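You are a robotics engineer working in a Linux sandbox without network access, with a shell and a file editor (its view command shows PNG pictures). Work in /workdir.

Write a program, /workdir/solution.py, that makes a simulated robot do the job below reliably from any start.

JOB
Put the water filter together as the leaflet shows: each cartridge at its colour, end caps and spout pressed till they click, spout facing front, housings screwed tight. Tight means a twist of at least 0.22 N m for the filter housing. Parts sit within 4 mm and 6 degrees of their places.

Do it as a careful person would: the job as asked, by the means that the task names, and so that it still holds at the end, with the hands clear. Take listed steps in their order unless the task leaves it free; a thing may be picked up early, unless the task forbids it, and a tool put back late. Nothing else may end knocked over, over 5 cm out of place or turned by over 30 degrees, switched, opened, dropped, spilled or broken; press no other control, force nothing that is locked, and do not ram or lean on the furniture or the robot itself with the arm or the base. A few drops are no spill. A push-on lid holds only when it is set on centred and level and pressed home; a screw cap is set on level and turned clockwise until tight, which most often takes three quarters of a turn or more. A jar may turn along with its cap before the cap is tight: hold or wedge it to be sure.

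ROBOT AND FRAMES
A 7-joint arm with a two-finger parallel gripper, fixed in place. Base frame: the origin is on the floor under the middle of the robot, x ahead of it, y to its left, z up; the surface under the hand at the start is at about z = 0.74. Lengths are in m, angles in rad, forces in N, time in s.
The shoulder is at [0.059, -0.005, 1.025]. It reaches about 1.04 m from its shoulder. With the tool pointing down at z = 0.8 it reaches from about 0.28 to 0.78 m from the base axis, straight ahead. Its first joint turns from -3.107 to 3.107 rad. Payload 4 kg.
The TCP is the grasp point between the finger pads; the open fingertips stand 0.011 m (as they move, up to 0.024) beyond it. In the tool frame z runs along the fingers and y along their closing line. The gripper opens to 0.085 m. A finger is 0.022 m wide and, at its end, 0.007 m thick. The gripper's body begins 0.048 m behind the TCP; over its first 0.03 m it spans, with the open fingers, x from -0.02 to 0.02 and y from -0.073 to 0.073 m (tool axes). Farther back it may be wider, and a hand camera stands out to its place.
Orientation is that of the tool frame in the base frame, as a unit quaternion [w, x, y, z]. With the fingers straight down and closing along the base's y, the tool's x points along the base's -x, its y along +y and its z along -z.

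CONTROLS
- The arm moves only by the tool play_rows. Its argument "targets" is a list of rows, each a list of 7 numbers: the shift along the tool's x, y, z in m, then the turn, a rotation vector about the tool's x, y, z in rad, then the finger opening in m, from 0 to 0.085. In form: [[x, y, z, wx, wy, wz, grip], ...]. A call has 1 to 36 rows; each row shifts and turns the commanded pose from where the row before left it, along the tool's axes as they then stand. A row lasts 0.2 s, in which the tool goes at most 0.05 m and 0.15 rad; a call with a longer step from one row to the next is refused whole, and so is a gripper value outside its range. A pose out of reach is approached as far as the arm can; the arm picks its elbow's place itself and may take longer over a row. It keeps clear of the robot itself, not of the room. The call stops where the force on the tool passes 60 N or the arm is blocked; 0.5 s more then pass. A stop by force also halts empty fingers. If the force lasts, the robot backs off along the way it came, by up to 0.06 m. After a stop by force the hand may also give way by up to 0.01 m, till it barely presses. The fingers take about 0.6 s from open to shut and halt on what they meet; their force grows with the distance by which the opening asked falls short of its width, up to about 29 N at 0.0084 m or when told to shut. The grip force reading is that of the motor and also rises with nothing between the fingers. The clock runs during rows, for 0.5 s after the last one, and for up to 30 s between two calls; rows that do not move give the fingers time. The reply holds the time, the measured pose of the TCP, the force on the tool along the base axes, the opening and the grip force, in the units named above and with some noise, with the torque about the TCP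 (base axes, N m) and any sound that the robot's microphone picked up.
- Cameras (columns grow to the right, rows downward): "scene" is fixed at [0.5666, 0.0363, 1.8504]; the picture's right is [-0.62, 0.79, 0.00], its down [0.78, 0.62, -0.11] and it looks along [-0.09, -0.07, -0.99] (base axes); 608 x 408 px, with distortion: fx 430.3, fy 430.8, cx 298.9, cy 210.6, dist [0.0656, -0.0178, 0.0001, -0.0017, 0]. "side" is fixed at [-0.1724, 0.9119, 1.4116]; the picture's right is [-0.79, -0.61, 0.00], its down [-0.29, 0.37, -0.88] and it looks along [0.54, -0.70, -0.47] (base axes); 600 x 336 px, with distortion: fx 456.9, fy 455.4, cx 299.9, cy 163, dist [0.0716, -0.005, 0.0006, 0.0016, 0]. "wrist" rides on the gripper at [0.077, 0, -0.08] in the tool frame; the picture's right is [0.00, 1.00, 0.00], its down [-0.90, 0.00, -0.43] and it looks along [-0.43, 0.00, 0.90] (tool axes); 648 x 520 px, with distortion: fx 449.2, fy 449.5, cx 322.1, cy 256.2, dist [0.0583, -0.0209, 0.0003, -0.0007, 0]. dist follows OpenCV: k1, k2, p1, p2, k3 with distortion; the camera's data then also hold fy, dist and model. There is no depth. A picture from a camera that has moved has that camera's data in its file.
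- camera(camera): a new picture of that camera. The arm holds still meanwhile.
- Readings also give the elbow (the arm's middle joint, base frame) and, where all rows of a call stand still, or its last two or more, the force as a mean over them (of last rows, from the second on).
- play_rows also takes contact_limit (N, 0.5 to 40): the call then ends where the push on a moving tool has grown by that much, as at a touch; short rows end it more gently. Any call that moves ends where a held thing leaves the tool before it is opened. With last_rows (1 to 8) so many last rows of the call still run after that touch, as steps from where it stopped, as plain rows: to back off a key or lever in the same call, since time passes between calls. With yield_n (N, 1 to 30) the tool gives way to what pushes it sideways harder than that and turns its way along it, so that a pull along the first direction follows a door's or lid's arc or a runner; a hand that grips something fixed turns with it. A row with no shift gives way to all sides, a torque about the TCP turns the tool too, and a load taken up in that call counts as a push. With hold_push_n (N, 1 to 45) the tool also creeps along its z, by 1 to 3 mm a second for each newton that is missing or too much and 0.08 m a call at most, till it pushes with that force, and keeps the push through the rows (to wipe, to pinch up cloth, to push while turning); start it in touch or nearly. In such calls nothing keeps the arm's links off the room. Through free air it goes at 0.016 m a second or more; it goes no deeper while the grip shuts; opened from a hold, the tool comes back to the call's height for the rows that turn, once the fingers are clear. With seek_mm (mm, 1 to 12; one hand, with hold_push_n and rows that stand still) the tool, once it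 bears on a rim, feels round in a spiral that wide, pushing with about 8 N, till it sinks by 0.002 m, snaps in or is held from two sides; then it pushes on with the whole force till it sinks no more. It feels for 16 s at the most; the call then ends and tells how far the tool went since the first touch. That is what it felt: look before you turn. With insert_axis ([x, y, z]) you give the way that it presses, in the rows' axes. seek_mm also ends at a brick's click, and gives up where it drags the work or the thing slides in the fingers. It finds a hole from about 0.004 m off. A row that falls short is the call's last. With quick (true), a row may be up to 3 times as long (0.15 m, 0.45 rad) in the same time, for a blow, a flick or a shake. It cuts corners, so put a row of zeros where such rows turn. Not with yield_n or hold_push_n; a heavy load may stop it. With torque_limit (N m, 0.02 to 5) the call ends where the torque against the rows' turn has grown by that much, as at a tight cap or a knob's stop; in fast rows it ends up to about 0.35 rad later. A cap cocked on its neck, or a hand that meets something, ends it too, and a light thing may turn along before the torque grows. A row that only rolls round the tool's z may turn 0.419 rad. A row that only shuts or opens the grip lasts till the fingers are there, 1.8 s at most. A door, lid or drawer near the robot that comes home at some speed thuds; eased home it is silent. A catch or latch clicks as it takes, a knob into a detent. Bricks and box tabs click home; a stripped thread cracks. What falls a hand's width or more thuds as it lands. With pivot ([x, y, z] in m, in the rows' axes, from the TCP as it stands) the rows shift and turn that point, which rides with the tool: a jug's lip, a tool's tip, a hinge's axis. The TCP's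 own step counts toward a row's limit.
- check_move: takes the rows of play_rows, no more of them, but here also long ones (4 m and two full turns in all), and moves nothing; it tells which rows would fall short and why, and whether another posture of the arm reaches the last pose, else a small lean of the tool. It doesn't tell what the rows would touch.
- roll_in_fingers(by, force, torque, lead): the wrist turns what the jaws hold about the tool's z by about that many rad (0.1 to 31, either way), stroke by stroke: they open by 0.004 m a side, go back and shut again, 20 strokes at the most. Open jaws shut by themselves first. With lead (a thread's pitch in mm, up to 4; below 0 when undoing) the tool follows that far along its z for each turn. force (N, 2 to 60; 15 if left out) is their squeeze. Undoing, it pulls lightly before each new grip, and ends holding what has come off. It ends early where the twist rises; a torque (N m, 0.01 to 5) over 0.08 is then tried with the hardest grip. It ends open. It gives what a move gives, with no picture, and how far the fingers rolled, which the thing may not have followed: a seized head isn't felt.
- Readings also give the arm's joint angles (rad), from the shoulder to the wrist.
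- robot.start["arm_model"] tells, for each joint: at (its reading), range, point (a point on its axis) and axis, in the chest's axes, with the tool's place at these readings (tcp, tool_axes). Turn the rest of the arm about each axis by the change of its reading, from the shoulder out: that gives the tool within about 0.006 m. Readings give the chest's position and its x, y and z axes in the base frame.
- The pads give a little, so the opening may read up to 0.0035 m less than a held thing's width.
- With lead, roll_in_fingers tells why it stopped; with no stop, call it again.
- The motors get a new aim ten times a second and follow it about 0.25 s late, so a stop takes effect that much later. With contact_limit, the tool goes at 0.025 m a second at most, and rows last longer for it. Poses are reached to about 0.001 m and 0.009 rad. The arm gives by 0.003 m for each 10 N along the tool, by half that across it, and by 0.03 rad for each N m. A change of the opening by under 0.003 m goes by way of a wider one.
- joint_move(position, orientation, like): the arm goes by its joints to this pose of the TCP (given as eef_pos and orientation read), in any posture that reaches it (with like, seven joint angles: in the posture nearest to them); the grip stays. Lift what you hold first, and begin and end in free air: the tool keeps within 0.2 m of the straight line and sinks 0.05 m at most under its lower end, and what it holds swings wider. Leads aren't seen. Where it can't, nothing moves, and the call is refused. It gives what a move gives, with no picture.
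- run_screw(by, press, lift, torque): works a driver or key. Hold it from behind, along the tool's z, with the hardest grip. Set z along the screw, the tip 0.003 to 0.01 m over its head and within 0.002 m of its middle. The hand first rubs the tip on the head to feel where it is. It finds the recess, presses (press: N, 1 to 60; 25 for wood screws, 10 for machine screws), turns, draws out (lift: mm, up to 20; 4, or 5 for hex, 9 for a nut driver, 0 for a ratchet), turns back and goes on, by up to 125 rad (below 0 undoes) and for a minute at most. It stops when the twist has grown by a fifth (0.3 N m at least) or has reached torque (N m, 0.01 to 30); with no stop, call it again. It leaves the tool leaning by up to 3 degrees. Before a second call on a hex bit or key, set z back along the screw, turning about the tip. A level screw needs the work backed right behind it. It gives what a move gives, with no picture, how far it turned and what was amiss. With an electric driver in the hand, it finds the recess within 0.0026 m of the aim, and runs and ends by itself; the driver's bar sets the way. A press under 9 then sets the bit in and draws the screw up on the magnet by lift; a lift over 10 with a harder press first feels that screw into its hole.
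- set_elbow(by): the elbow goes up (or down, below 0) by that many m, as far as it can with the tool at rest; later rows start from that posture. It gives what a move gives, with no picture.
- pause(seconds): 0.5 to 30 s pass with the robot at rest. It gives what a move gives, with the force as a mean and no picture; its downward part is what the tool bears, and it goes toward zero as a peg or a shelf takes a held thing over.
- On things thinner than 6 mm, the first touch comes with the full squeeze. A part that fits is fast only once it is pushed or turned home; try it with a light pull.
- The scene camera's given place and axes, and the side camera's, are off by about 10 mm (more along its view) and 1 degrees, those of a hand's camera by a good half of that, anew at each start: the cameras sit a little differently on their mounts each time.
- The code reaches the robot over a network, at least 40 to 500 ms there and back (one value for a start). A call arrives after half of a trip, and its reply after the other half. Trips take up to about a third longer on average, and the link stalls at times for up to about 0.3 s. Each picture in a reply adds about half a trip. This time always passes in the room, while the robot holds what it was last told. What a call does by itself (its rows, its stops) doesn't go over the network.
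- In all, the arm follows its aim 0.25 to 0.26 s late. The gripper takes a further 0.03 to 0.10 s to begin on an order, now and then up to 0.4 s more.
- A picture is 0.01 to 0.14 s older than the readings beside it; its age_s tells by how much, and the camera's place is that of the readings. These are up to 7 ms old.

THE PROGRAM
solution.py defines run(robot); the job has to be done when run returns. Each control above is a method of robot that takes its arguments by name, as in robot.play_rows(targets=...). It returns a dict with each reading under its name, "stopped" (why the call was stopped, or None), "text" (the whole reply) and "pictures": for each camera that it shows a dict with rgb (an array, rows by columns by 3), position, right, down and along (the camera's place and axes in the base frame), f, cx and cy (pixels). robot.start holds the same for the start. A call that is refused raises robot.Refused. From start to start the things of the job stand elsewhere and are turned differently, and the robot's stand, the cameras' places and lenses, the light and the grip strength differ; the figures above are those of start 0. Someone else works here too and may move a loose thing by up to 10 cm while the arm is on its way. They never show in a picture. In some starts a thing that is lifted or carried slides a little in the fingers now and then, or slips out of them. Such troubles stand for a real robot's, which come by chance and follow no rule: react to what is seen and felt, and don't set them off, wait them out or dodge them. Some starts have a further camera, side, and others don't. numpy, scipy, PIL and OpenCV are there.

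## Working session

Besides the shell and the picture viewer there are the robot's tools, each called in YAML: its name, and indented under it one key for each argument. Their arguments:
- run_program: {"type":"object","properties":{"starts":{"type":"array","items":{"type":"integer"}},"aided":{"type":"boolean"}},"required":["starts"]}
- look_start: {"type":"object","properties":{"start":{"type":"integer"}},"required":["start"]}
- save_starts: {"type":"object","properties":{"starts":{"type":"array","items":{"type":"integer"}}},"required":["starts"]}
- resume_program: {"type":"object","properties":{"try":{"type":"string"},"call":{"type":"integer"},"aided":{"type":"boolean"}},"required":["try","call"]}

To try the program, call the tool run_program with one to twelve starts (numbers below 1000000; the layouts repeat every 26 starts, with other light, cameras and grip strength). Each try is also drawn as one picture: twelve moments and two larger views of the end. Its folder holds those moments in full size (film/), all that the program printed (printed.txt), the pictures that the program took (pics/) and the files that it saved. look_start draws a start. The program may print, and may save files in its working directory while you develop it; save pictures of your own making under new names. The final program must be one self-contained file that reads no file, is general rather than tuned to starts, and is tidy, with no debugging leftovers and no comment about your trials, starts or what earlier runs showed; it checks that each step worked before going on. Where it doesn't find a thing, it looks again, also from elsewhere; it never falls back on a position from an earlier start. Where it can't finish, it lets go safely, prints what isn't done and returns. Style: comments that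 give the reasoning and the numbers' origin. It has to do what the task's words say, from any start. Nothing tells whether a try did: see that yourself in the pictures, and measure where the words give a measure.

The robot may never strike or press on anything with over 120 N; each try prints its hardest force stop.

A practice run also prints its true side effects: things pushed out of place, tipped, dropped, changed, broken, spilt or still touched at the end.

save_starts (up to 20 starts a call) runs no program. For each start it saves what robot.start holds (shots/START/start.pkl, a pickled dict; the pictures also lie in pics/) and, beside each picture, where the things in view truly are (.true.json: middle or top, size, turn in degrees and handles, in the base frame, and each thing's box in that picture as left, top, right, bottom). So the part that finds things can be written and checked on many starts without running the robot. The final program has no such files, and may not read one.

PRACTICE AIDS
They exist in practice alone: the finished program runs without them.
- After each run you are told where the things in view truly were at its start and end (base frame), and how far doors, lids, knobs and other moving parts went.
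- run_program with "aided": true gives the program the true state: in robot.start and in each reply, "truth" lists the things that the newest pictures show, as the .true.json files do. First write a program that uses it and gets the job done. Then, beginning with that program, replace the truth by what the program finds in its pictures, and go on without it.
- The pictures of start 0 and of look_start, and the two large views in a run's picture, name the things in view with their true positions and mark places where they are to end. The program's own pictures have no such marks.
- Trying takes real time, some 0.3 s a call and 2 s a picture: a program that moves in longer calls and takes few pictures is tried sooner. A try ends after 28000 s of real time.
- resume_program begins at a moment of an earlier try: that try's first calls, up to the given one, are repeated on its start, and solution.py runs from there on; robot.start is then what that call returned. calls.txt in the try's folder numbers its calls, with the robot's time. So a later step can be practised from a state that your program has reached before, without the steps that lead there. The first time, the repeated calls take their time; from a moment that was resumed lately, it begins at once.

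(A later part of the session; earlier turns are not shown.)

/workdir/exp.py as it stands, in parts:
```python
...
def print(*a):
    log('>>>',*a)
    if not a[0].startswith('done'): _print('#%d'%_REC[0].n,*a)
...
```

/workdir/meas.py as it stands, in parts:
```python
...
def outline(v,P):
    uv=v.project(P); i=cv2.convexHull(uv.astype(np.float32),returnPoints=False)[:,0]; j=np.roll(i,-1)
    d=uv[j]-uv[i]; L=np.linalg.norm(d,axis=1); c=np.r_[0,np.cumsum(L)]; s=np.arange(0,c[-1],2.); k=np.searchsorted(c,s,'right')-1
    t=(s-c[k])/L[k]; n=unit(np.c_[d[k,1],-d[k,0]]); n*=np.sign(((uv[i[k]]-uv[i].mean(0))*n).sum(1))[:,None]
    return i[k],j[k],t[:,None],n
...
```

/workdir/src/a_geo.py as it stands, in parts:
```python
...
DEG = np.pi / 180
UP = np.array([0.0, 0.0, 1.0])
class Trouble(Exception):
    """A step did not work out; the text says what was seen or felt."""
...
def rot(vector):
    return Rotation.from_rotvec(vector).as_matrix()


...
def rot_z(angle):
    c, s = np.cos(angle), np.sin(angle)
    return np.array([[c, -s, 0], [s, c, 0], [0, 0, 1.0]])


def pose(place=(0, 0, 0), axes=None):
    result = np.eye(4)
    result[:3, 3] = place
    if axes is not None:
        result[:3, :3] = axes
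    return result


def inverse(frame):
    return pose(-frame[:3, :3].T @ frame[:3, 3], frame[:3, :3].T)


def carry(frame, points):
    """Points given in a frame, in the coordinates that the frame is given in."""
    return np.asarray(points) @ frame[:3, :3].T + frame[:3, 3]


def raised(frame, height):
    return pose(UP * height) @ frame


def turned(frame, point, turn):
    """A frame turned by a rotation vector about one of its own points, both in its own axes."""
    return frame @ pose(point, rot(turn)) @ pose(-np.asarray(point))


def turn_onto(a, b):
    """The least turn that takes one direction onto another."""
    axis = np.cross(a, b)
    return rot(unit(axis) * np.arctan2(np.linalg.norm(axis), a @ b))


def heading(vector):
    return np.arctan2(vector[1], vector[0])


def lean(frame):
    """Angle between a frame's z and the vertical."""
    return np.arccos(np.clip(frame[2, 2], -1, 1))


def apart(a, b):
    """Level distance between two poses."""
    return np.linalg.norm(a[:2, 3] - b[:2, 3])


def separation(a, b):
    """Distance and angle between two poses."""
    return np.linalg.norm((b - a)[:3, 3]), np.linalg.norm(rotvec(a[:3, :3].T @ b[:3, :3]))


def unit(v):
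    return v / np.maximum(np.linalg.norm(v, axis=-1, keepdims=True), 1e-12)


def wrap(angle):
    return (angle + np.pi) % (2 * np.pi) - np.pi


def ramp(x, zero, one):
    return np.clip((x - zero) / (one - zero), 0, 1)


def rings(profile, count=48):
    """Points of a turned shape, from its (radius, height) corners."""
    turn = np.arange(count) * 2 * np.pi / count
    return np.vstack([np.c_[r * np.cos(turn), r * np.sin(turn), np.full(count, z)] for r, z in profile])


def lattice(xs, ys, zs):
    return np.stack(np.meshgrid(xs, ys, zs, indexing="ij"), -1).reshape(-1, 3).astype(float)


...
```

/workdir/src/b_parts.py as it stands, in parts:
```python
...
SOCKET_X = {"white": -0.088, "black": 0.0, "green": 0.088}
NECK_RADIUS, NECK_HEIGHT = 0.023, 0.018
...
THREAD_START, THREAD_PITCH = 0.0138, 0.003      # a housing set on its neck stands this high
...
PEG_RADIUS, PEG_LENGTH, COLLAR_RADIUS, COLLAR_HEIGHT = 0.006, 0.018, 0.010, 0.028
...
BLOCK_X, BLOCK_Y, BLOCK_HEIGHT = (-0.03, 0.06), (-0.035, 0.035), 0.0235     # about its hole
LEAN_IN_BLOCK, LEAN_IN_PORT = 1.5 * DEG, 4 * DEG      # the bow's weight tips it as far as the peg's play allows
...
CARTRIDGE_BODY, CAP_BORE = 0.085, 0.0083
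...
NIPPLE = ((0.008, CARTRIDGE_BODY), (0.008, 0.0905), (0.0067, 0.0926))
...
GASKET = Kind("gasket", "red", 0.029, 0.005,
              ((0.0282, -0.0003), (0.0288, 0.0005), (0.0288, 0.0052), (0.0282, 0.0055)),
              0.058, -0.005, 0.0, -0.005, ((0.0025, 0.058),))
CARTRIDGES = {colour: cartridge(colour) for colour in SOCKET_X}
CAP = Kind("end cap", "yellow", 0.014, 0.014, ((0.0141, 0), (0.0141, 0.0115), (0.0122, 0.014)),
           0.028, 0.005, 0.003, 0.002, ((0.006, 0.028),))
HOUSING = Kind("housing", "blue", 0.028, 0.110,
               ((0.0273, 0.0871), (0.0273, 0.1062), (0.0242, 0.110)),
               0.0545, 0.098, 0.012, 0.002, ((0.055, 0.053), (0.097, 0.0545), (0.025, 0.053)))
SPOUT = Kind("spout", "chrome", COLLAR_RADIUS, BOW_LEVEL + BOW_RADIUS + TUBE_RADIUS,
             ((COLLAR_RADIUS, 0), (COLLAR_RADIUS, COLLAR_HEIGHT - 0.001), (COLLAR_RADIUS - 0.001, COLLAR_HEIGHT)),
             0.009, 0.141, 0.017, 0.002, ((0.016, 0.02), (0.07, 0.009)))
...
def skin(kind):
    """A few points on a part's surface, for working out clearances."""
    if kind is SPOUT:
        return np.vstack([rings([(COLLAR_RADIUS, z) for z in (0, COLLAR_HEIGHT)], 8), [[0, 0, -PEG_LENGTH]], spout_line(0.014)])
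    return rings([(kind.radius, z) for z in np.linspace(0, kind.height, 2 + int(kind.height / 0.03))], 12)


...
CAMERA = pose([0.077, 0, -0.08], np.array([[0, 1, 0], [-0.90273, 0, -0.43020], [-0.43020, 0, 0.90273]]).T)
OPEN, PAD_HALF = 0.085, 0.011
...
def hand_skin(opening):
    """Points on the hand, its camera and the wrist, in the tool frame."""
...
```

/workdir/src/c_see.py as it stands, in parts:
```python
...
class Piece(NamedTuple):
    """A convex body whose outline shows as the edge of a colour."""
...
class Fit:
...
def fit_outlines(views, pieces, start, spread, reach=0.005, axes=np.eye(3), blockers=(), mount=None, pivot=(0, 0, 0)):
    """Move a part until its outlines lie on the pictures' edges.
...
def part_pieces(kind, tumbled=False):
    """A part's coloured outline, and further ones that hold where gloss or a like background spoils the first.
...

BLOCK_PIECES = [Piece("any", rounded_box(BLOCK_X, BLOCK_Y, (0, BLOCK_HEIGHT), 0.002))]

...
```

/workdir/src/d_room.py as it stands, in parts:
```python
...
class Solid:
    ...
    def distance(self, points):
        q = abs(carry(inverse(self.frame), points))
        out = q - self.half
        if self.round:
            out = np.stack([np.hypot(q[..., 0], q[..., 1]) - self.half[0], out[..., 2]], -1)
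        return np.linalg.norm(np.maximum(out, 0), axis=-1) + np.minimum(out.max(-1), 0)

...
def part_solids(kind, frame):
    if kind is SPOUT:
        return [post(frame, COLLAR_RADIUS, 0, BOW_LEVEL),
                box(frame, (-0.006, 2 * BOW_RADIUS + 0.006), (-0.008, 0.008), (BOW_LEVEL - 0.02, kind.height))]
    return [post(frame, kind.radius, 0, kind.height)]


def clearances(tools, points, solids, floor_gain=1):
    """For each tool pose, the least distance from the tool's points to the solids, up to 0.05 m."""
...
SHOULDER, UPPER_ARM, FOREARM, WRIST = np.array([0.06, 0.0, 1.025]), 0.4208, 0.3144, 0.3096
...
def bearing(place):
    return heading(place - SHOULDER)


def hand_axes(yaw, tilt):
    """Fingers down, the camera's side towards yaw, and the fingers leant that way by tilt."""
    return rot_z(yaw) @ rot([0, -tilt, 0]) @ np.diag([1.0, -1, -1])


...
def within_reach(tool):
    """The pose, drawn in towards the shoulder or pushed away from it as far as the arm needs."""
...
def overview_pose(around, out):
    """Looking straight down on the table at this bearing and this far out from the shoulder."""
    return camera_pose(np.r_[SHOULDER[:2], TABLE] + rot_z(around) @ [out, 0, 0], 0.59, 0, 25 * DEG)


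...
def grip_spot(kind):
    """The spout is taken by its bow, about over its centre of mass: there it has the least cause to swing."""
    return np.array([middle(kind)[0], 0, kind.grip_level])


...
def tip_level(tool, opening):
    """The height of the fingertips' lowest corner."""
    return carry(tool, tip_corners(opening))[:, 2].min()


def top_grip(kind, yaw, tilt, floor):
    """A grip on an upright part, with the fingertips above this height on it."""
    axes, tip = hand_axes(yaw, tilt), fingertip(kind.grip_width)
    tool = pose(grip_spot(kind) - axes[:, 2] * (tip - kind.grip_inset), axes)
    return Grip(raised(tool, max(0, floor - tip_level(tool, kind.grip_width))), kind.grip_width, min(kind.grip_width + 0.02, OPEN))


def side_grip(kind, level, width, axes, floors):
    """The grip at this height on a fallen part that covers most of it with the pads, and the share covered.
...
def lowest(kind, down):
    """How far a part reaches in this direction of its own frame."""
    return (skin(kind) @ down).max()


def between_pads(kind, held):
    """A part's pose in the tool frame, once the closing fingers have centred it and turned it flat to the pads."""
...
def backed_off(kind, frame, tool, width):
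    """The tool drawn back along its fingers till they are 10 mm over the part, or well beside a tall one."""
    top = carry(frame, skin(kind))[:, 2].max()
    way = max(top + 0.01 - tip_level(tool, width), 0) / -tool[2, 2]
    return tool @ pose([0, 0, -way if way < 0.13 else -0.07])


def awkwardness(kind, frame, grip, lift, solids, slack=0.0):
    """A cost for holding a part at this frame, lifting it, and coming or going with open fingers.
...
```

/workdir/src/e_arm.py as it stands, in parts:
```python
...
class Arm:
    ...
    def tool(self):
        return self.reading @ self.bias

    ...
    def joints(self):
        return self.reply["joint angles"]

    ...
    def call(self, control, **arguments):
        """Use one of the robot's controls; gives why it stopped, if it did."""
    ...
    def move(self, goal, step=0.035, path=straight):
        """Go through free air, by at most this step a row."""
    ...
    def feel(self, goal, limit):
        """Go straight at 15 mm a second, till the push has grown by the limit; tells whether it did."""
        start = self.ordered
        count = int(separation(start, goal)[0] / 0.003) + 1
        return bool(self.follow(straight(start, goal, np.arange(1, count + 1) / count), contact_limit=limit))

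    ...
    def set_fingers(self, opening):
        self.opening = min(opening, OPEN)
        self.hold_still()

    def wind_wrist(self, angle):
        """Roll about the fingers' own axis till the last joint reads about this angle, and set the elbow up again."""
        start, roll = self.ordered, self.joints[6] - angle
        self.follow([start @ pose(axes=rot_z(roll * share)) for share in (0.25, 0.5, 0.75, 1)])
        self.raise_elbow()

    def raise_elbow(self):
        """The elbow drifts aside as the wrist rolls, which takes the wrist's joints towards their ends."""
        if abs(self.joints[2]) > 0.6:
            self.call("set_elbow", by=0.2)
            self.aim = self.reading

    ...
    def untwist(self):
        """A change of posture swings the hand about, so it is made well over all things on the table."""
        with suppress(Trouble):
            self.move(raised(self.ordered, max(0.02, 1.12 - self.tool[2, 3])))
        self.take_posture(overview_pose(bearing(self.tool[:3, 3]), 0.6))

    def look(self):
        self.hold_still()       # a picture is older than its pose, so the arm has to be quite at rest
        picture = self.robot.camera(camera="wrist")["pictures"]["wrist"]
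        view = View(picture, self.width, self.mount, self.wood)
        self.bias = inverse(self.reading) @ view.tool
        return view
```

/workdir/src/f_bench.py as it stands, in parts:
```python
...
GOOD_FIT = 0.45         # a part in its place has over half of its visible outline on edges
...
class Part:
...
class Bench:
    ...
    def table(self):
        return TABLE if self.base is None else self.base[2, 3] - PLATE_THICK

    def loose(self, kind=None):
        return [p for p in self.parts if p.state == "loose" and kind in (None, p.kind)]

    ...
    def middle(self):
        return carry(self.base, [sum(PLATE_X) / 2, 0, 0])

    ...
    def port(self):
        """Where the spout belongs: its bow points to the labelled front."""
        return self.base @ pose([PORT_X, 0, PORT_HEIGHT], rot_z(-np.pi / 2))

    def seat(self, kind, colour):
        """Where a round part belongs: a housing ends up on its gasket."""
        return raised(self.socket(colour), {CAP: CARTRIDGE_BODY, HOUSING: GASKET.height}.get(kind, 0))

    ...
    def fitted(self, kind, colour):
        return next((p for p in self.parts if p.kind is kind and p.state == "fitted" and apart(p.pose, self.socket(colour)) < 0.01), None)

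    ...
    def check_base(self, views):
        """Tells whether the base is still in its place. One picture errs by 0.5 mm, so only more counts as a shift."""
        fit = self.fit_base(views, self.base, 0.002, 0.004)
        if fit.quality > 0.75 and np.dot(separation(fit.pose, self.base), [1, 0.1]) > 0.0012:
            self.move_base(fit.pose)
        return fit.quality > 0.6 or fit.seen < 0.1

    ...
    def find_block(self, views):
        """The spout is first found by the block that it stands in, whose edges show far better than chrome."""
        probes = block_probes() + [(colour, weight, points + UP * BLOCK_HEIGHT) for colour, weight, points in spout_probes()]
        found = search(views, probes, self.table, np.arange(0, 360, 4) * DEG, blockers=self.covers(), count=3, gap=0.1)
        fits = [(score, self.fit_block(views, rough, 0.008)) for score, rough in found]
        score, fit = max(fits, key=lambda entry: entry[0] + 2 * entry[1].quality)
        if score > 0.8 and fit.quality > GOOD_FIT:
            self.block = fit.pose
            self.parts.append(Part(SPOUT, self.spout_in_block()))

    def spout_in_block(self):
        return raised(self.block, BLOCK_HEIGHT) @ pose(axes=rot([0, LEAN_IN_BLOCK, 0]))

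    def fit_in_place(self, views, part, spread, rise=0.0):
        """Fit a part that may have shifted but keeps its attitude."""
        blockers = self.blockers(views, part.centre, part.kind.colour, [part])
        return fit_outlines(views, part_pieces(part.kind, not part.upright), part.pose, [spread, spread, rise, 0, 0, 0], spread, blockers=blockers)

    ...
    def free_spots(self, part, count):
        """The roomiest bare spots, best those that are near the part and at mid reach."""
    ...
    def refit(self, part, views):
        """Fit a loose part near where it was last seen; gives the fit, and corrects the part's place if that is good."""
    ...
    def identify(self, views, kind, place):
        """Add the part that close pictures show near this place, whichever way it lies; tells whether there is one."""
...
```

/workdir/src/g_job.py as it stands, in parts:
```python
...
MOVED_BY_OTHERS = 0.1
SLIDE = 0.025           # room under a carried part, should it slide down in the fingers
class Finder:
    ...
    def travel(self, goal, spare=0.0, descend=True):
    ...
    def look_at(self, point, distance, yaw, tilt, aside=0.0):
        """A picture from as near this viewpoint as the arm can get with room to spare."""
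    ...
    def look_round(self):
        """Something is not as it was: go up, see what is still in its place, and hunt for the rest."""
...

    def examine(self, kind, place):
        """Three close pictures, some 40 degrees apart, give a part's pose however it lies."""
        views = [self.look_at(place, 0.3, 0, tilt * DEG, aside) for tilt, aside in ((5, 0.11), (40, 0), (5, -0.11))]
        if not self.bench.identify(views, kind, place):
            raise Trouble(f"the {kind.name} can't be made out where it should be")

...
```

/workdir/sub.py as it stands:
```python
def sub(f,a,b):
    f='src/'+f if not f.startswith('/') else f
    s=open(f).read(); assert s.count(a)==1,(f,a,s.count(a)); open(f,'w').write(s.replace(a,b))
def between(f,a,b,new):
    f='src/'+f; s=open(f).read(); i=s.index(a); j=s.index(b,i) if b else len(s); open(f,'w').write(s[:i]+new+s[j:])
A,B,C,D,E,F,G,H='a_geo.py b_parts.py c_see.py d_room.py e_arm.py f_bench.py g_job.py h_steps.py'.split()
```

```bash
cd /workdir; git status >/dev/null 2>&1; mv src/g_job.py src/g_find.py; mv src/h_steps.py src/i_steps.py; sed -i "s/A,B,C,D,E,F,G,H=.*/A,B,C,D,E,F,G,H,I='a_geo.py b_parts.py c_see.py d_room.py e_arm.py f_bench.py g_find.py h_handle.py i_steps.py'.split()/" sub.py
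cat > src/h_handle.py <<'E'


# ---------------------------------------------------------------- picking up and setting down

ALL_ROUND = np.arange(0, 360, 15) * DEG
SPOUT_LIFT = PEG_LENGTH + 0.01


def any_way_round(seat, extra=0):
    """The poses that a round part may take in its seat, as (extra cost, pose)."""
    return [(extra, seat @ pose(axes=rot_z(yaw))) for yaw in ALL_ROUND]


def table_seats(kind, down, spots, extra=0):
    """The poses at these spots in which a part rests on the table, with this direction of its own frame downwards."""
    axes = turn_onto(down, -UP)
    resting = pose(UP * lowest(kind, down) - axes @ middle(kind) * [1, 1, 0], axes)
    seats = [frame @ resting for spot in spots for _, frame in any_way_round(pose(spot))]
    # A part that lies across the line to the shoulder is the easiest to stand up.
    return [(extra + 2 * abs(frame[:3, 2] @ unit((frame[:3, 3] - SHOULDER) * [1, 1, 0])), frame) for frame in seats]


def lying_side(kind, tool_axes):
    """The side of a part that comes to lie on the table, if the hand is to stay above it."""
    return unit(tool_axes[:, 2] * ([0, 1, 0] if kind is SPOUT else [1, 1, 0]))


class Handler(Finder):
    """Chooses grips, takes parts up, brings them to their seats and lets them go."""

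    def __init__(self, robot):
        super().__init__(robot)
        self.failed = []                # tool poses at which a grip came to nothing

    # Choosing a grip. Options are (extra cost, [(extra cost, grip)], the seats for a given grip).

    def obstacles(self, part, frame):
        """All but the part itself and those that it is stacked on at this frame."""
        return self.bench.solids([part] + [p for p in self.bench.parts if p.state == "fitted" and apart(p.pose, frame) < 0.02])

    def best_release(self, part, seats, grip, lift, slack=1.0):
        """The one of a part's possible poses in its seat that suits the arm best, as (cost, pose)."""
        solids, grip = self.obstacles(part, seats[0][1]), grip._replace(opening=grip.width + 0.01)
        return min(((extra + awkwardness(part.kind, frame, grip, lift, solids, slack), frame) for extra, frame in seats),
                   key=lambda option: option[0])

    def choose_grip(self, part, options, lift):
        """The grip that suits both ends of the way best, and its seats. Of each option only the easiest grip is followed up."""
        solids = self.obstacles(part, part.pose)

        def effort(extra, grip):
            repeats = sum(np.dot(separation(part.pose @ grip.tool, tool), [1, 0.03]) < 0.015 for tool in self.failed)
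            return extra + 3 * repeats + awkwardness(part.kind, part.pose, grip, 0.02, solids)

        best, best_cost = None, np.inf
        for extra, grips, seats in sorted(options, key=lambda option: option[0]):
            if extra < best_cost and grips:
                cost, grip = min(((extra + effort(*entry), entry[1]) for entry in grips), key=lambda entry: entry[0])
                if cost < best_cost and seats(grip):
                    cost += self.best_release(part, seats(grip), grip, lift, 0.0)[0]
                    if cost < best_cost:
                        best, best_cost = (grip, seats(grip)), cost
        if best is None:
            raise Trouble(f"the hand can't get at the {part.kind.name}")
        return best

    def upright_options(self, part, seats):
        """The part stays upright, so one tilt of the hand serves both ends."""
        kind = part.kind
        if kind is SPOUT:
            # With the camera on the bow's side, the bow hides the collar.
            return [(2 * tilt ** 2 + (yaw == 0), [(0, top_grip(kind, yaw, tilt, 0))], lambda _: seats)
                    for tilt in np.arange(-40, 56, 5) * DEG for yaw in (0, np.pi)]
        # Only on its rest can the fingertips reach under a gasket.
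        return [(2 * tilt ** 2 + (floor > kind.tip_floor), [(0, top_grip(kind, yaw, tilt, floor)) for yaw in ALL_ROUND], lambda _: seats)
                for tilt in np.arange(0, 56, 5) * DEG for floor in {kind.tip_floor, max(kind.tip_floor, 0.0012)}]

    def righting_options(self, part):
        """A fallen part is gripped across its axis, and the hand leans one way to take it and the other way to stand it up.

        If that can't be done where it lies, or it is upside down, it is first laid at a better spot.
        """
        kind, down = part.kind, -part.pose[2, :3]
        spots, body = self.bench.free_spots(part, 3), part_solids(kind, np.eye(4))
        standing = self.spout_rests(part, True) if kind is SPOUT else table_seats(kind, -UP, spots)

        def lying(grip):
            return table_seats(kind, lying_side(kind, grip.tool[:3, :3]), spots)

        def grips(all_axes, holds, new_down):
            found = []
            for axes in all_axes:
                if abs(axes[:, 1] @ down) < 0.55 and axes[:, 2] @ down > 0.42:
                    for rank, (level, width) in enumerate(holds):
                        floors = [(down, lowest(kind, down)), (new_down(axes), 0 if new_down(axes)[2] else lowest(kind, new_down(axes)))]
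                        grip, cover = side_grip(kind, level, width, axes, floors)
                        if cover > 0.25 and clearances([grip.tool], hand_skin(grip.opening), body)[0] > 0.001:
                            found.append((0.5 * rank + 3 * (1 - cover) + 2 * abs(axes[:, 1] @ down), grip))
            return found

        options = []
        for tilt in np.arange(-170, 181, 10) * DEG:
            across = [hand_axes(heading(down) + yaw, tilt) for yaw in ALL_ROUND]
            if abs(tilt) < 66 * DEG:
                options.append((0, grips(across, kind.side_holds, lambda _: -UP), lambda _: standing))
            if abs(np.sin(tilt)) > 0.4 and kind is not GASKET:
                options.append((12, grips(across, kind.side_holds, lambda axes: lying_side(kind, axes)), lying))
            if kind is CAP:
                # A cap is short enough to be taken by its ends as well.
                by_ends = [rot_z(tilt) @ hand_axes(0, np.pi / 2) @ rot_z(roll) for roll in (np.pi / 2, -np.pi / 2)]
                options.append((12, grips(by_ends, [(kind.height / 2, kind.height)], lambda axes: lying_side(kind, axes)), lying))
        return options

    def spout_rests(self, spout, anywhere=False):
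        """Where the spout can stand unlatched and be taken anew: in the port, unless its bow points at the housings, or in the block."""
        bench = self.bench
        seats = [(4 + abs(yaw), bench.port() @ pose(axes=rot_z(yaw))) for yaw in np.arange(-45, 226, 15) * DEG if yaw or anywhere]
        if anywhere and bench.block is not None:
            seats += any_way_round(raised(bench.block, BLOCK_HEIGHT), 8)
        solids = bench.solids([spout])
        grips = [top_grip(SPOUT, yaw, tilt, 0) for yaw in (0, np.pi) for tilt in np.arange(-30, 51, 10) * DEG]
        return [(extra, frame) for extra, frame in seats if any(awkwardness(SPOUT, frame, grip, SPOUT_LIFT, solids) < np.inf for grip in grips)]

    # Picking up

    def pick(self, kind, seats, lift):
        """Take up the nearest part of a kind, with a grip that will also do at its seat."""
        for _ in range(5):
            if not self.bench.loose(kind):
                raise Trouble(f"no {kind.name} was found")
            # Fallen parts come first, before the base fills up round them.
            part = min(self.bench.loose(kind), key=lambda p: (p.upright, np.linalg.norm(p.pose[:3, 3] - SHOULDER)))
            upright = part.upright
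            grip, goals = self.choose_grip(part, self.upright_options(part, seats) if upright else self.righting_options(part), lift)
            self.take(part, grip)
            self.arm.move(raised(self.arm.ordered, 0.02), 0.01)
            if upright:
                return
            self.rest_spout(goals) if kind is SPOUT and lean(goals[0][1]) < DEG else self.set_down(goals)
        raise Trouble(f"the {kind.name} could not be stood up")

    def take(self, part, grip):
        arm, kind = self.arm, part.kind

        def before():
            return backed_off(kind, part.pose, part.pose @ grip.tool, grip.width)

        arm.opening = grip.opening
        self.travel(before(), MOVED_BY_OTHERS, descend=False)
        self.look_before_reaching(part)
        for _ in range(3):
            if np.dot(separation(arm.ordered, before()), [1, 0.05]) < 0.003:
                break
            self.travel(before())
            self.look_before_reaching(part)
        self.fresh = False
        try:
            if arm.feel(part.pose @ grip.tool, 4):
                raise Trouble(f"the fingers met something on the way to the {kind.name}")
            self.grasp(part, grip)
        except Trouble:
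            self.failed.append(part.pose @ grip.tool)
            self.bench.parts.remove(part)
            raise

    def grasp(self, part, grip):
        """Close on a part. The finger that touches first may rock a gasket, which is then let down and taken again."""
        arm, kind = self.arm, part.kind
        for _ in range(3):
            arm.set_fingers(grip.width + 0.005)
            arm.set_fingers(0)
            width = arm.width
            if abs(width - grip.width) > 0.004:
                arm.set_fingers(grip.opening)
                raise Trouble(f"the fingers closed to {width * 1000:.0f} mm on the {kind.name}")
            view = self.look()
            frame = standing = view.tool @ between_pads(kind, inverse(view.tool) @ part.pose)
            if kind is GASKET and part.upright:
                fit = self.fit_held(view, kind, standing)
                frame = fit.pose if fit.quality > GOOD_FIT else standing
            if lean(inverse(standing) @ frame) < 2.5 * DEG:
                break
        if kind is SPOUT and part.upright:
            self.hole = part.pose
        self.part, self.grip, part.state = part, grip._replace(tool=inverse(frame) @ view.tool), "held"

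    # Watching the hold

    def gripping(self):
        """Empty fingers shut to nothing."""
        return self.part is not None and self.arm.width > 0.004

    def check_width(self):
        if abs(self.arm.width - self.grip.width) > 0.005:
            raise Trouble(f"the {self.part.kind.name} has slipped from its hold")

    def seen_at(self, tool, frame):
        """Take note that the held part is at this frame while the tool is at that one."""
        self.grip = self.grip._replace(tool=inverse(frame) @ tool)
        self.part.pose = frame

    def fit_held(self, view, kind, start):
        """Flat pads keep a cylinder's attitude, and its weight only slides it down. A thin ring is free in every way."""
        closing = view.tool[:3, 1]
        axes = np.c_[unit(np.cross(closing, UP)), unit(closing * [1, 1, 0]), UP]
        spread = [0.002, 0.0005, 0.003, 0.1, 0.05, 0] if kind is GASKET else [0.0001, 0.0004, 0.003, 0, 0, 0]
        fit = fit_outlines([view], part_pieces(kind), start, spread, 0.003, axes, pivot=middle(kind))
        # Farther than this it has caught some other outline.
        shift, turn = separation(start, fit.pose)
        return fit if shift < 0.012 and turn < 20 * DEG else Fit(start, 0.0, fit.seen)

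    def check_hold(self, view):
        """Follow a round part that has slid in the fingers; tells whether it has."""
        self.check_width()
        kind, start = self.part.kind, view.tool @ self.held
        if kind is SPOUT:
            return False
        others = [raised(start, -drop) for drop in np.arange(-0.005, min(kind.height + 0.005, 0.04), 0.004)]
        if kind is GASKET:
            others += [turned(start, middle(kind), self.grip.tool[:3, 1] * angle * DEG) for angle in (-36, -24, -12, 12, 24, 36)]
        fit = self.fit_held(view, kind, start)
        other = max((self.fit_held(view, kind, frame) for frame in others), key=lambda fit: fit.quality)
        fit = other if other.quality > fit.quality + 0.1 else fit
        slid = fit.quality > GOOD_FIT and np.dot(separation(start, fit.pose), [1, 0.01]) > 0.0012
        if slid:
            self.seen_at(view.tool, fit.pose)
        return slid

    def sound_spout(self, frame):
        """The spout can swing in the fingers, and its peg hangs 0.16 m under them.

        Seen edge on, only the grey top of its collar tells of that, and only before the plain table. If that has
        moved or is hidden, the peg is touched down there: that gives the depth, which the picture can't.
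        """
        arm, bench, kind = self.arm, self.bench, self.part.kind
        solids, stands = bench.solids()[1:], []
        for shift in rings([(0.07, 0), (0.1, 0), (0.14, 0)], 12):
            stand = raised(pose(shift) @ frame, bench.table + PEG_LENGTH - frame[2, 3])
            collar = carry(stand, UP * COLLAR_HEIGHT) + UP * SLIDE
            sight = unit(collar - (stand @ self.grip.tool @ CAMERA)[:3, 3])
            if min(s.distance(np.array([stand[:3, 3], collar + 0.04 * sight, collar + 0.08 * sight])).min() for s in solids) > 0.025:
                stands.append((10 * np.linalg.norm(shift), stand))
        cost, stand = self.best_release(self.part, stands, self.grip, SLIDE) if stands else (np.inf, None)
        if cost == np.inf:
            return
        self.travel(raised(stand, SLIDE + 0.005) @ self.grip.tool, MOVED_BY_OTHERS)
        self.check_width()
        if self.grip.width == kind.grip_width and separation(*self.fit_collar(self.look()))[1] < 0.5 * DEG:
            return
        if arm.feel(raised(stand, -0.015) @ self.grip.tool, 2.5):
            self.check_width()
            hanging = arm.tool @ self.held
            self.seen_at(arm.tool, raised(hanging, bench.table + PEG_LENGTH - hanging[2, 3]))
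        arm.move(raised(arm.ordered, 0.01), 0.01)
        view = self.look()
        hanging, seen = self.fit_collar(view)
        if separation(hanging, seen)[1] < 20 * DEG:
            self.seen_at(view.tool, raised(seen, hanging[2, 3] - seen[2, 3]))

    def fit_collar(self, view):
        """The spout's pose as last known, and as swung about the grip to match its collar; upside down if that doesn't show."""
        start, spot = view.tool @ self.held, grip_spot(SPOUT)
        fits = [fit_outlines([view], [COLLAR_TOP], turned(start, spot, [0, angle * DEG, 0]), [0, 0.0005, 0, 0, 0.03, 0], 0.002,
                             start[:3, :3], pivot=spot) for angle in np.r_[0, -12:12.1:1.5]]
        fit = max(fits, key=lambda fit: fit.quality + 0.1 * (fit is fits[0]))
        return start, fit.pose if fit.quality > 0.33 else turned(start, spot, [0, np.pi, 0])

    # Setting down

    def line_up(self, seats, lift):
        """Hold the part this high over its seat, check both, and give the pose that it is to take there."""
        bench, first = self.bench, self.bench.base
        for turn in range(4):
            held, base = self.held, bench.base
            cost, frame = self.best_release(self.part, [(extra, base @ inverse(first) @ seat) for extra, seat in seats], self.grip, lift)
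            if cost == np.inf:
                break
            if self.part.kind is SPOUT and turn == 0:
                self.sound_spout(frame)
                continue
            self.travel(within_reach(raised(frame, lift + SLIDE) @ self.grip.tool), MOVED_BY_OTHERS)
            view = self.look()
            self.check_hold(view)
            if not bench.check_base([view]):
                raise Trouble("the base is not where it was")
            if np.dot(separation(held, self.held), [1, 0.05]) < 0.005:
                return bench.base @ inverse(base) @ frame
        raise Trouble(f"the hand can't set the {self.part.kind.name} down as it holds it")

    def lower(self, frame, entry, limit, done):
        """Lower the part to this pose, into an opening that begins entry above it.

        done tells from the part's height over that pose whether it went in. A part that has landed on the
        rim is lifted and tried where the opening is now likeliest: the play is about 1 mm, so each miss rules
        out a disc of that radius. Errors are largest along the pads, and now and then several times the usual.
        """
        arm, kind, held = self.arm, self.part.kind, self.held
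        along = unit(np.cross(UP, (frame @ self.grip.tool)[:3, 1]))
        steps = lattice(np.arange(-55, 56) * 0.0003, np.arange(-12, 13) * 0.0003, [0])
        offsets = steps @ np.array([along, np.cross(UP, along), UP])
        chance = prior = (1 + (steps[:, 0] / 0.002) ** 2) ** -1.2 * np.exp(-0.5 * (steps[:, 1] / 0.001) ** 2)
        for _ in range(50 if kind is SPOUT else 12):
            aim = pose(offsets[ndimage.gaussian_filter(chance.reshape(-1, 25), 2).argmax()]) @ frame
            for height in (entry + 0.004, -0.004):
                if arm.feel(raised(aim, height) @ self.grip.tool, limit):
                    break
            self.check_width()
            landed = (arm.tool @ self.held - frame)[:3, 3]
            if done(landed[2]):
                return
            chance = chance * (0.1 + 0.9 * ramp(np.linalg.norm((offsets - landed)[:, :2], axis=1), 0.0005, 0.0013))
            if kind is SPOUT and landed[2] > entry + 0.002:
                self.seen_at(arm.tool, raised(arm.tool @ self.held, entry - landed[2]))
            arm.move(raised(arm.ordered, 0.008 + max(0, entry - landed[2])), 0.01)
            if kind is not SPOUT and self.check_hold(self.look()):
                chance = prior
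            if separation(held, self.held)[1] > 8 * DEG:
                break
        raise Trouble(f"the {kind.name} did not go in")

    def let_go(self, frame, state):
        arm, part, width = self.arm, self.part, self.grip.width
        part.pose, part.state, self.part = frame, state, None
        arm.set_fingers(max(width, arm.width) + 0.01)
        arm.move(backed_off(part.kind, frame, arm.ordered, width), 0.015)
        return part

    def set_down(self, seats):
        """Set the part on the table by feel, and see how it has settled."""
        cost, frame = self.best_release(self.part, seats, self.grip, 0.03) if seats else (np.inf, None)
        if cost == np.inf:
            raise Trouble(f"there is no room to set the {self.part.kind.name} down")
        self.travel(within_reach(raised(frame, 2 * SLIDE) @ self.grip.tool), MOVED_BY_OTHERS)
        for height in (SLIDE, -0.015):
            if self.arm.feel(raised(frame, height) @ self.grip.tool, 3):
                break
        part = self.let_go(frame, "loose")
        self.examine(part.kind, part.centre, part)

    def rest_spout(self, seats, frame=None):
        """Stand the spout in a hole. 10 mm up, even the 4 mm that lower() adds stay short of the port's catch."""
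        frame = self.line_up(seats, SPOUT_LIFT) if frame is None else frame
        self.lower(raised(frame, 0.01), PEG_LENGTH - 0.01, 3, lambda height: height < 0.002)
        in_port = apart(frame, self.bench.port()) < 0.01
        self.hole = raised(frame, 0.0015 * in_port) @ pose(axes=rot([0, LEAN_IN_PORT if in_port else LEAN_IN_BLOCK, 0]))
        self.let_go(self.hole, "loose")

    def put_down(self):
        """Get rid of the held part, upright if that can be done, else as it hangs."""
        kind, spots = self.part.kind, self.bench.free_spots(self.part, 3)
        if kind is SPOUT:
            self.rest_spout(self.spout_rests(self.part, True))
        else:
            hanging = -(self.arm.tool @ self.held)[2, :3]
            self.set_down(table_seats(kind, -UP, spots) + table_seats(kind, hanging, spots, 10))

    def stand_clear(self):
        """Go straight up, which frees open fingers and a held part alike."""
        arm = self.arm
        arm.aim = arm.reading
        if self.part and not self.gripping():
            self.bench.parts.remove(self.part)
            self.part = None
        if self.part is None:
            arm.set_fingers(arm.width + 0.005)
        low = tip_level(arm.tool, arm.width) if self.part is None else carry(arm.tool @ self.held, skin(self.part.kind))[:, 2].min()
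        with suppress(Trouble):
            arm.move(raised(arm.ordered, max(0.01, self.bench.table + 0.16 - low)), 0.02)
        arm.raise_elbow()
        if arm.twisted or abs(arm.joints[6]) > 2.7:
            arm.untwist()
E
python3 - <<'E'
from sub import *
sub(C,'''BLOCK_PIECES = ''','''COLLAR_TOP = Piece("grey", rings([(COLLAR_RADIUS, COLLAR_HEIGHT)]))
BLOCK_PIECES = ''')
sub(E,'overview_pose(bearing(self.tool[:3, 3]), 0.6)','overview_pose(np.clip(bearing(self.tool[:3, 3]), -0.6, 0.6), 0.6)')
sub(F,'''                self.block = fit.pose
                part.pose = self.spout_in_block()
''','''                part.pose, self.block = fit.pose @ inverse(self.block) @ part.pose, fit.pose
''')
sub(F,'''            self.parts.append(Part(SPOUT, self.spout_in_block()))

    def spout_in_block(self):
        return raised(self.block, BLOCK_HEIGHT) @ pose(axes=rot([0, LEAN_IN_BLOCK, 0]))
''','''            self.parts.append(Part(SPOUT, raised(self.block, BLOCK_HEIGHT) @ pose(axes=rot([0, LEAN_IN_BLOCK, 0]))))
''')
between(G,'    def examine',None,'''    def examine(self, kind, place, supposed=None):
        """Three close pictures, some 40 degrees apart, give a part's pose however it lies; that replaces a supposed one."""
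        try:
            views = [self.look_at(place, 0.3, 0, tilt * DEG, aside) for tilt, aside in ((5, 0.11), (40, 0), (5, -0.11))]
        finally:
            self.bench.parts = [part for part in self.bench.parts if part is not supposed]
        if not self.bench.identify(views, kind, place):
            raise Trouble(f"the {kind.name} can't be made out where it should be")

    def look_before_reaching(self, target):
        """Correct a part's place from a new picture, and make sure that those round it have not moved."""
        bench, view = self.bench, self.look()
        for part in bench.loose():
            if part is target or not self.fresh and apart(part.pose, target.pose) < 2 * MOVED_BY_OTHERS:
                before = part.pose
                fit = bench.refit(part, [view])
                if fit.seen > 0.15 and fit.quality < GOOD_FIT if part is target else fit.seen > 0.6 and fit.quality < 0.3:
                    bench.parts.remove(part)
                    raise Trouble(f"the {part.kind.name} is not where it was")
                # Seen at the picture's edge, a neighbour is placed less well than it was.
                if part is not target and part.kind is not SPOUT:
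                    part.pose = before
''')
E
cat > src/i_steps.py <<'E'


# ---------------------------------------------------------------- the leaflet's steps

TIGHT = 0.35            # N m: well over the 0.22 asked for, and under the 0.5 at which the base begins to slide
TRIES = 8


class Job(Handler):
    """Each step can be taken up again after trouble: it first looks up whether its part is already in its seat."""

    def bring(self, kind, seats, lift):
        if self.part is None:
            self.pick(kind, seats, lift)
        return self.line_up(seats, lift)

    def confirm(self, part, seat):
        """Make sure from a picture, and if need be from two more, that a released part sits in its seat."""
        bench, part.pose = self.bench, seat
        for more in ((), (-50, 50)):
            views = [self.look_at(part.centre, 0.25, yaw * DEG, 10 * DEG) for yaw in more] or [self.look()]
            fit = bench.fit_in_place(views, part, 0.003, rise=0.002)
            if fit.quality > GOOD_FIT and apart(fit.pose, seat) < 0.003 and abs(fit.pose[2, 3] - seat[2, 3]) < 0.003:
                part.pose = raised(fit.pose, seat[2, 3] - fit.pose[2, 3])
                return
        bench.parts.remove(part)
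        raise Trouble(f"the {part.kind.name} does not sit in its place")

    def fit_gasket(self, colour):
        bench = self.bench
        if bench.fitted(GASKET, colour):
            return
        # The fingertips reach under the ring, so it is let go some way over the plate, though well down on the neck.
        seats = [seat for drop in np.arange(0.006, 0.013, 0.002) for seat in any_way_round(raised(bench.socket(colour), drop), 50 * drop)]
        frame = self.bring(GASKET, seats, NECK_HEIGHT + 0.01)

        def on_neck(height):
            """A ring that catches on the rim tips in the fingers with next to no force, so a picture has to tell."""
            if height < 0.0015:
                self.check_hold(self.look())
            return height < 0.0015 and lean(self.part.pose) < 8 * DEG and self.part.pose[2, 3] < frame[2, 3] + 0.003

        self.lower(frame, bench.base[2, 3] + NECK_HEIGHT - frame[2, 3], 3, on_neck)
        self.confirm(self.let_go(bench.socket(colour), "fitted"), bench.socket(colour))

    def fit_cartridge(self, colour):
        if self.bench.fitted(CARTRIDGES[colour], colour):
            return
        frame = self.bring(CARTRIDGES[colour], any_way_round(self.bench.socket(colour)), NECK_HEIGHT + 0.012)
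        self.lower(frame, NECK_HEIGHT, 4, lambda height: height < 0.008)
        self.confirm(self.let_go(frame, "fitted"), self.bench.socket(colour))

    def press_home(self, frame, entry):
        """Lower a snap-in part till it clicks, which takes about 4 N; it gets up to 15 N if it is in but silent."""
        arm, before = self.arm, self.arm.clicks

        def clicked(height):
            for force in (8, 15):
                if arm.clicks == before and height < entry - 0.0035:
                    arm.feel(raised(arm.ordered, -0.008), force)
            return arm.clicks > before

        self.lower(frame, entry, 4, clicked)

    def fit_cap(self, colour):
        bench, entry = self.bench, NIPPLE[-1][1] - CARTRIDGE_BODY
        frame, cap = raised(bench.fitted(CARTRIDGES[colour], colour).pose, CARTRIDGE_BODY), bench.fitted(CAP, colour)
        if cap:
            # It was found there, so whether it has clicked isn't known: press it with several times the force that takes.
            cap.state = "loose"
            self.take(cap, self.choose_grip(cap, self.upright_options(cap, any_way_round(frame)), 0.01)[0])
            self.arm.feel(raised(self.arm.ordered, -0.02), 15)
        else:
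            frame = self.bring(CAP, any_way_round(frame), entry + 0.012)
            self.press_home(frame, entry)
        self.confirm(self.let_go(frame, "fitted"), frame)

    def fit_housing(self, colour):
        bench = self.bench
        if not bench.fitted(HOUSING, colour):
            # It goes down over the capped cartridge and 4 mm over the neck, where the thread begins.
            entry = CARTRIDGE_BODY + CAP.height - THREAD_START
            frame = self.bring(HOUSING, any_way_round(raised(bench.socket(colour), THREAD_START)), entry + 0.01)
            self.lower(frame, entry, 4, lambda height: height < (NECK_HEIGHT - THREAD_START) / 2)
            self.let_go(frame, "fitted")
        self.screw_tight(bench.fitted(HOUSING, colour), colour)

    def screw_tight(self, housing, colour):
        """Take the housing anew, upright and on its axis, and turn it down till the twist has twice stopped the wrist."""
        arm, bench = self.arm, self.bench
        socket = bench.socket(colour)
        standing = pose(np.r_[socket[:2, 3], housing.pose[2, 3]])
        # The strokes roll the last joint down by up to 2.7 rad, so they begin a little above its middle.
        grip = top_grip(HOUSING, bearing(socket[:3, 3]) + 0.5, 0, 0)
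        arm.opening = grip.opening
        self.travel(backed_off(HOUSING, standing, standing @ grip.tool, grip.width))
        if arm.feel(standing @ grip.tool, 4):
            raise Trouble("the fingers met something on the way to the housing")
        # From its first touch the thread takes 3 turns; a stop with next to no turn before it confirms the one before.
        for _ in range(6):
            stopped = arm.call("roll_in_fingers", by=10, force=20, torque=TIGHT, lead=THREAD_PITCH * 1000)
            arm.aim, arm.opening = arm.reading, min(arm.width, OPEN)
            tight = bool(stopped) and "torque asked" in stopped and arm.reply["fingers rolled"] < 0.2
            if tight:
                break
            arm.wind_wrist(0.3)
        housing.pose = bench.seat(HOUSING, colour)
        arm.move(backed_off(HOUSING, standing, arm.ordered, grip.width), 0.015)
        arm.wind_wrist(np.clip(arm.joints[6], -1, 1))
        if not tight:
            raise Trouble("the housing did not come tight")
        bench.check_base([self.look()])
        self.confirm(housing, bench.seat(HOUSING, colour))

    def fit_spout(self):
        """Once it has clicked the spout won't turn, but before that it can rest in the port.

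        Where no grip serves both at the block and facing front, it is set there facing another way, and taken anew.
        """
        arm, bench = self.arm, self.bench
        spout = next((part for part in bench.parts if part.kind is SPOUT), None)
        if spout and spout.state == "fitted":
            raise Trouble("the spout has clicked in askew")
        for _ in range(3):
            frame = self.bring(SPOUT, [(0, bench.port())] + self.spout_rests(spout), SPOUT_LIFT)
            if separation(frame, bench.port())[1] < 5 * DEG:
                self.press_home(frame, PEG_LENGTH)
                askew = wrap(heading((arm.tool @ self.held)[:, 0]) - heading(bench.port()[:, 0]))
                self.let_go(bench.port(), "fitted")
                if abs(askew) > 6 * DEG:
                    raise Trouble(f"the spout clicked in {askew / DEG:.0f} degrees off the front")
                return
            self.rest_spout(None, frame)
        raise Trouble("the spout could not be turned to the front")

    def recover(self):
        """A part that is still held is put down, so that it gets a new grip; then everything is looked over."""
        self.stand_clear()
        if self.part:
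            with suppress(Trouble):
                self.put_down()
            self.stand_clear()
        if self.bench.bare:
            self.look_round()

    def attempt(self, name, step, *arguments):
        """Carry out a step, and take it up again after any trouble; tells whether it is done."""
        for tried in range(TRIES):
            try:
                if tried:
                    self.recover()
                step(*arguments)
                print(f"done: {name}")
                return True
            except Exception as trouble:        # whatever it is, the arm has to be left in a safe state
                print(f"{name}: {trouble}")
        return False

    def finish(self):
        for action in (self.stand_clear, lambda: self.part and self.put_down(), self.stand_clear):
            try:
                action()
            except Exception as trouble:
                print(f"on leaving: {trouble}")


def run(robot):
    job = Job(robot)
    steps = [("finding the parts", job.set_out)]
    for name, step in (("gasket", job.fit_gasket), ("cartridge", job.fit_cartridge), ("end cap", job.fit_cap), ("housing", job.fit_housing)):
        steps += [(f"{name} at the {colour} label", step, colour) for colour in SOCKET_X]
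    steps.append(("spout", job.fit_spout))
    while steps and job.attempt(*steps[0]):
        steps.pop(0)
    job.finish()
    print("NOT done: " + ", ".join(step[0] for step in steps) if steps else "the filter is assembled")
E
./build.sh; python3 -m pyflakes lib.py 2>&1 | head
```

```text
python3.13: No module named pyflakes
```

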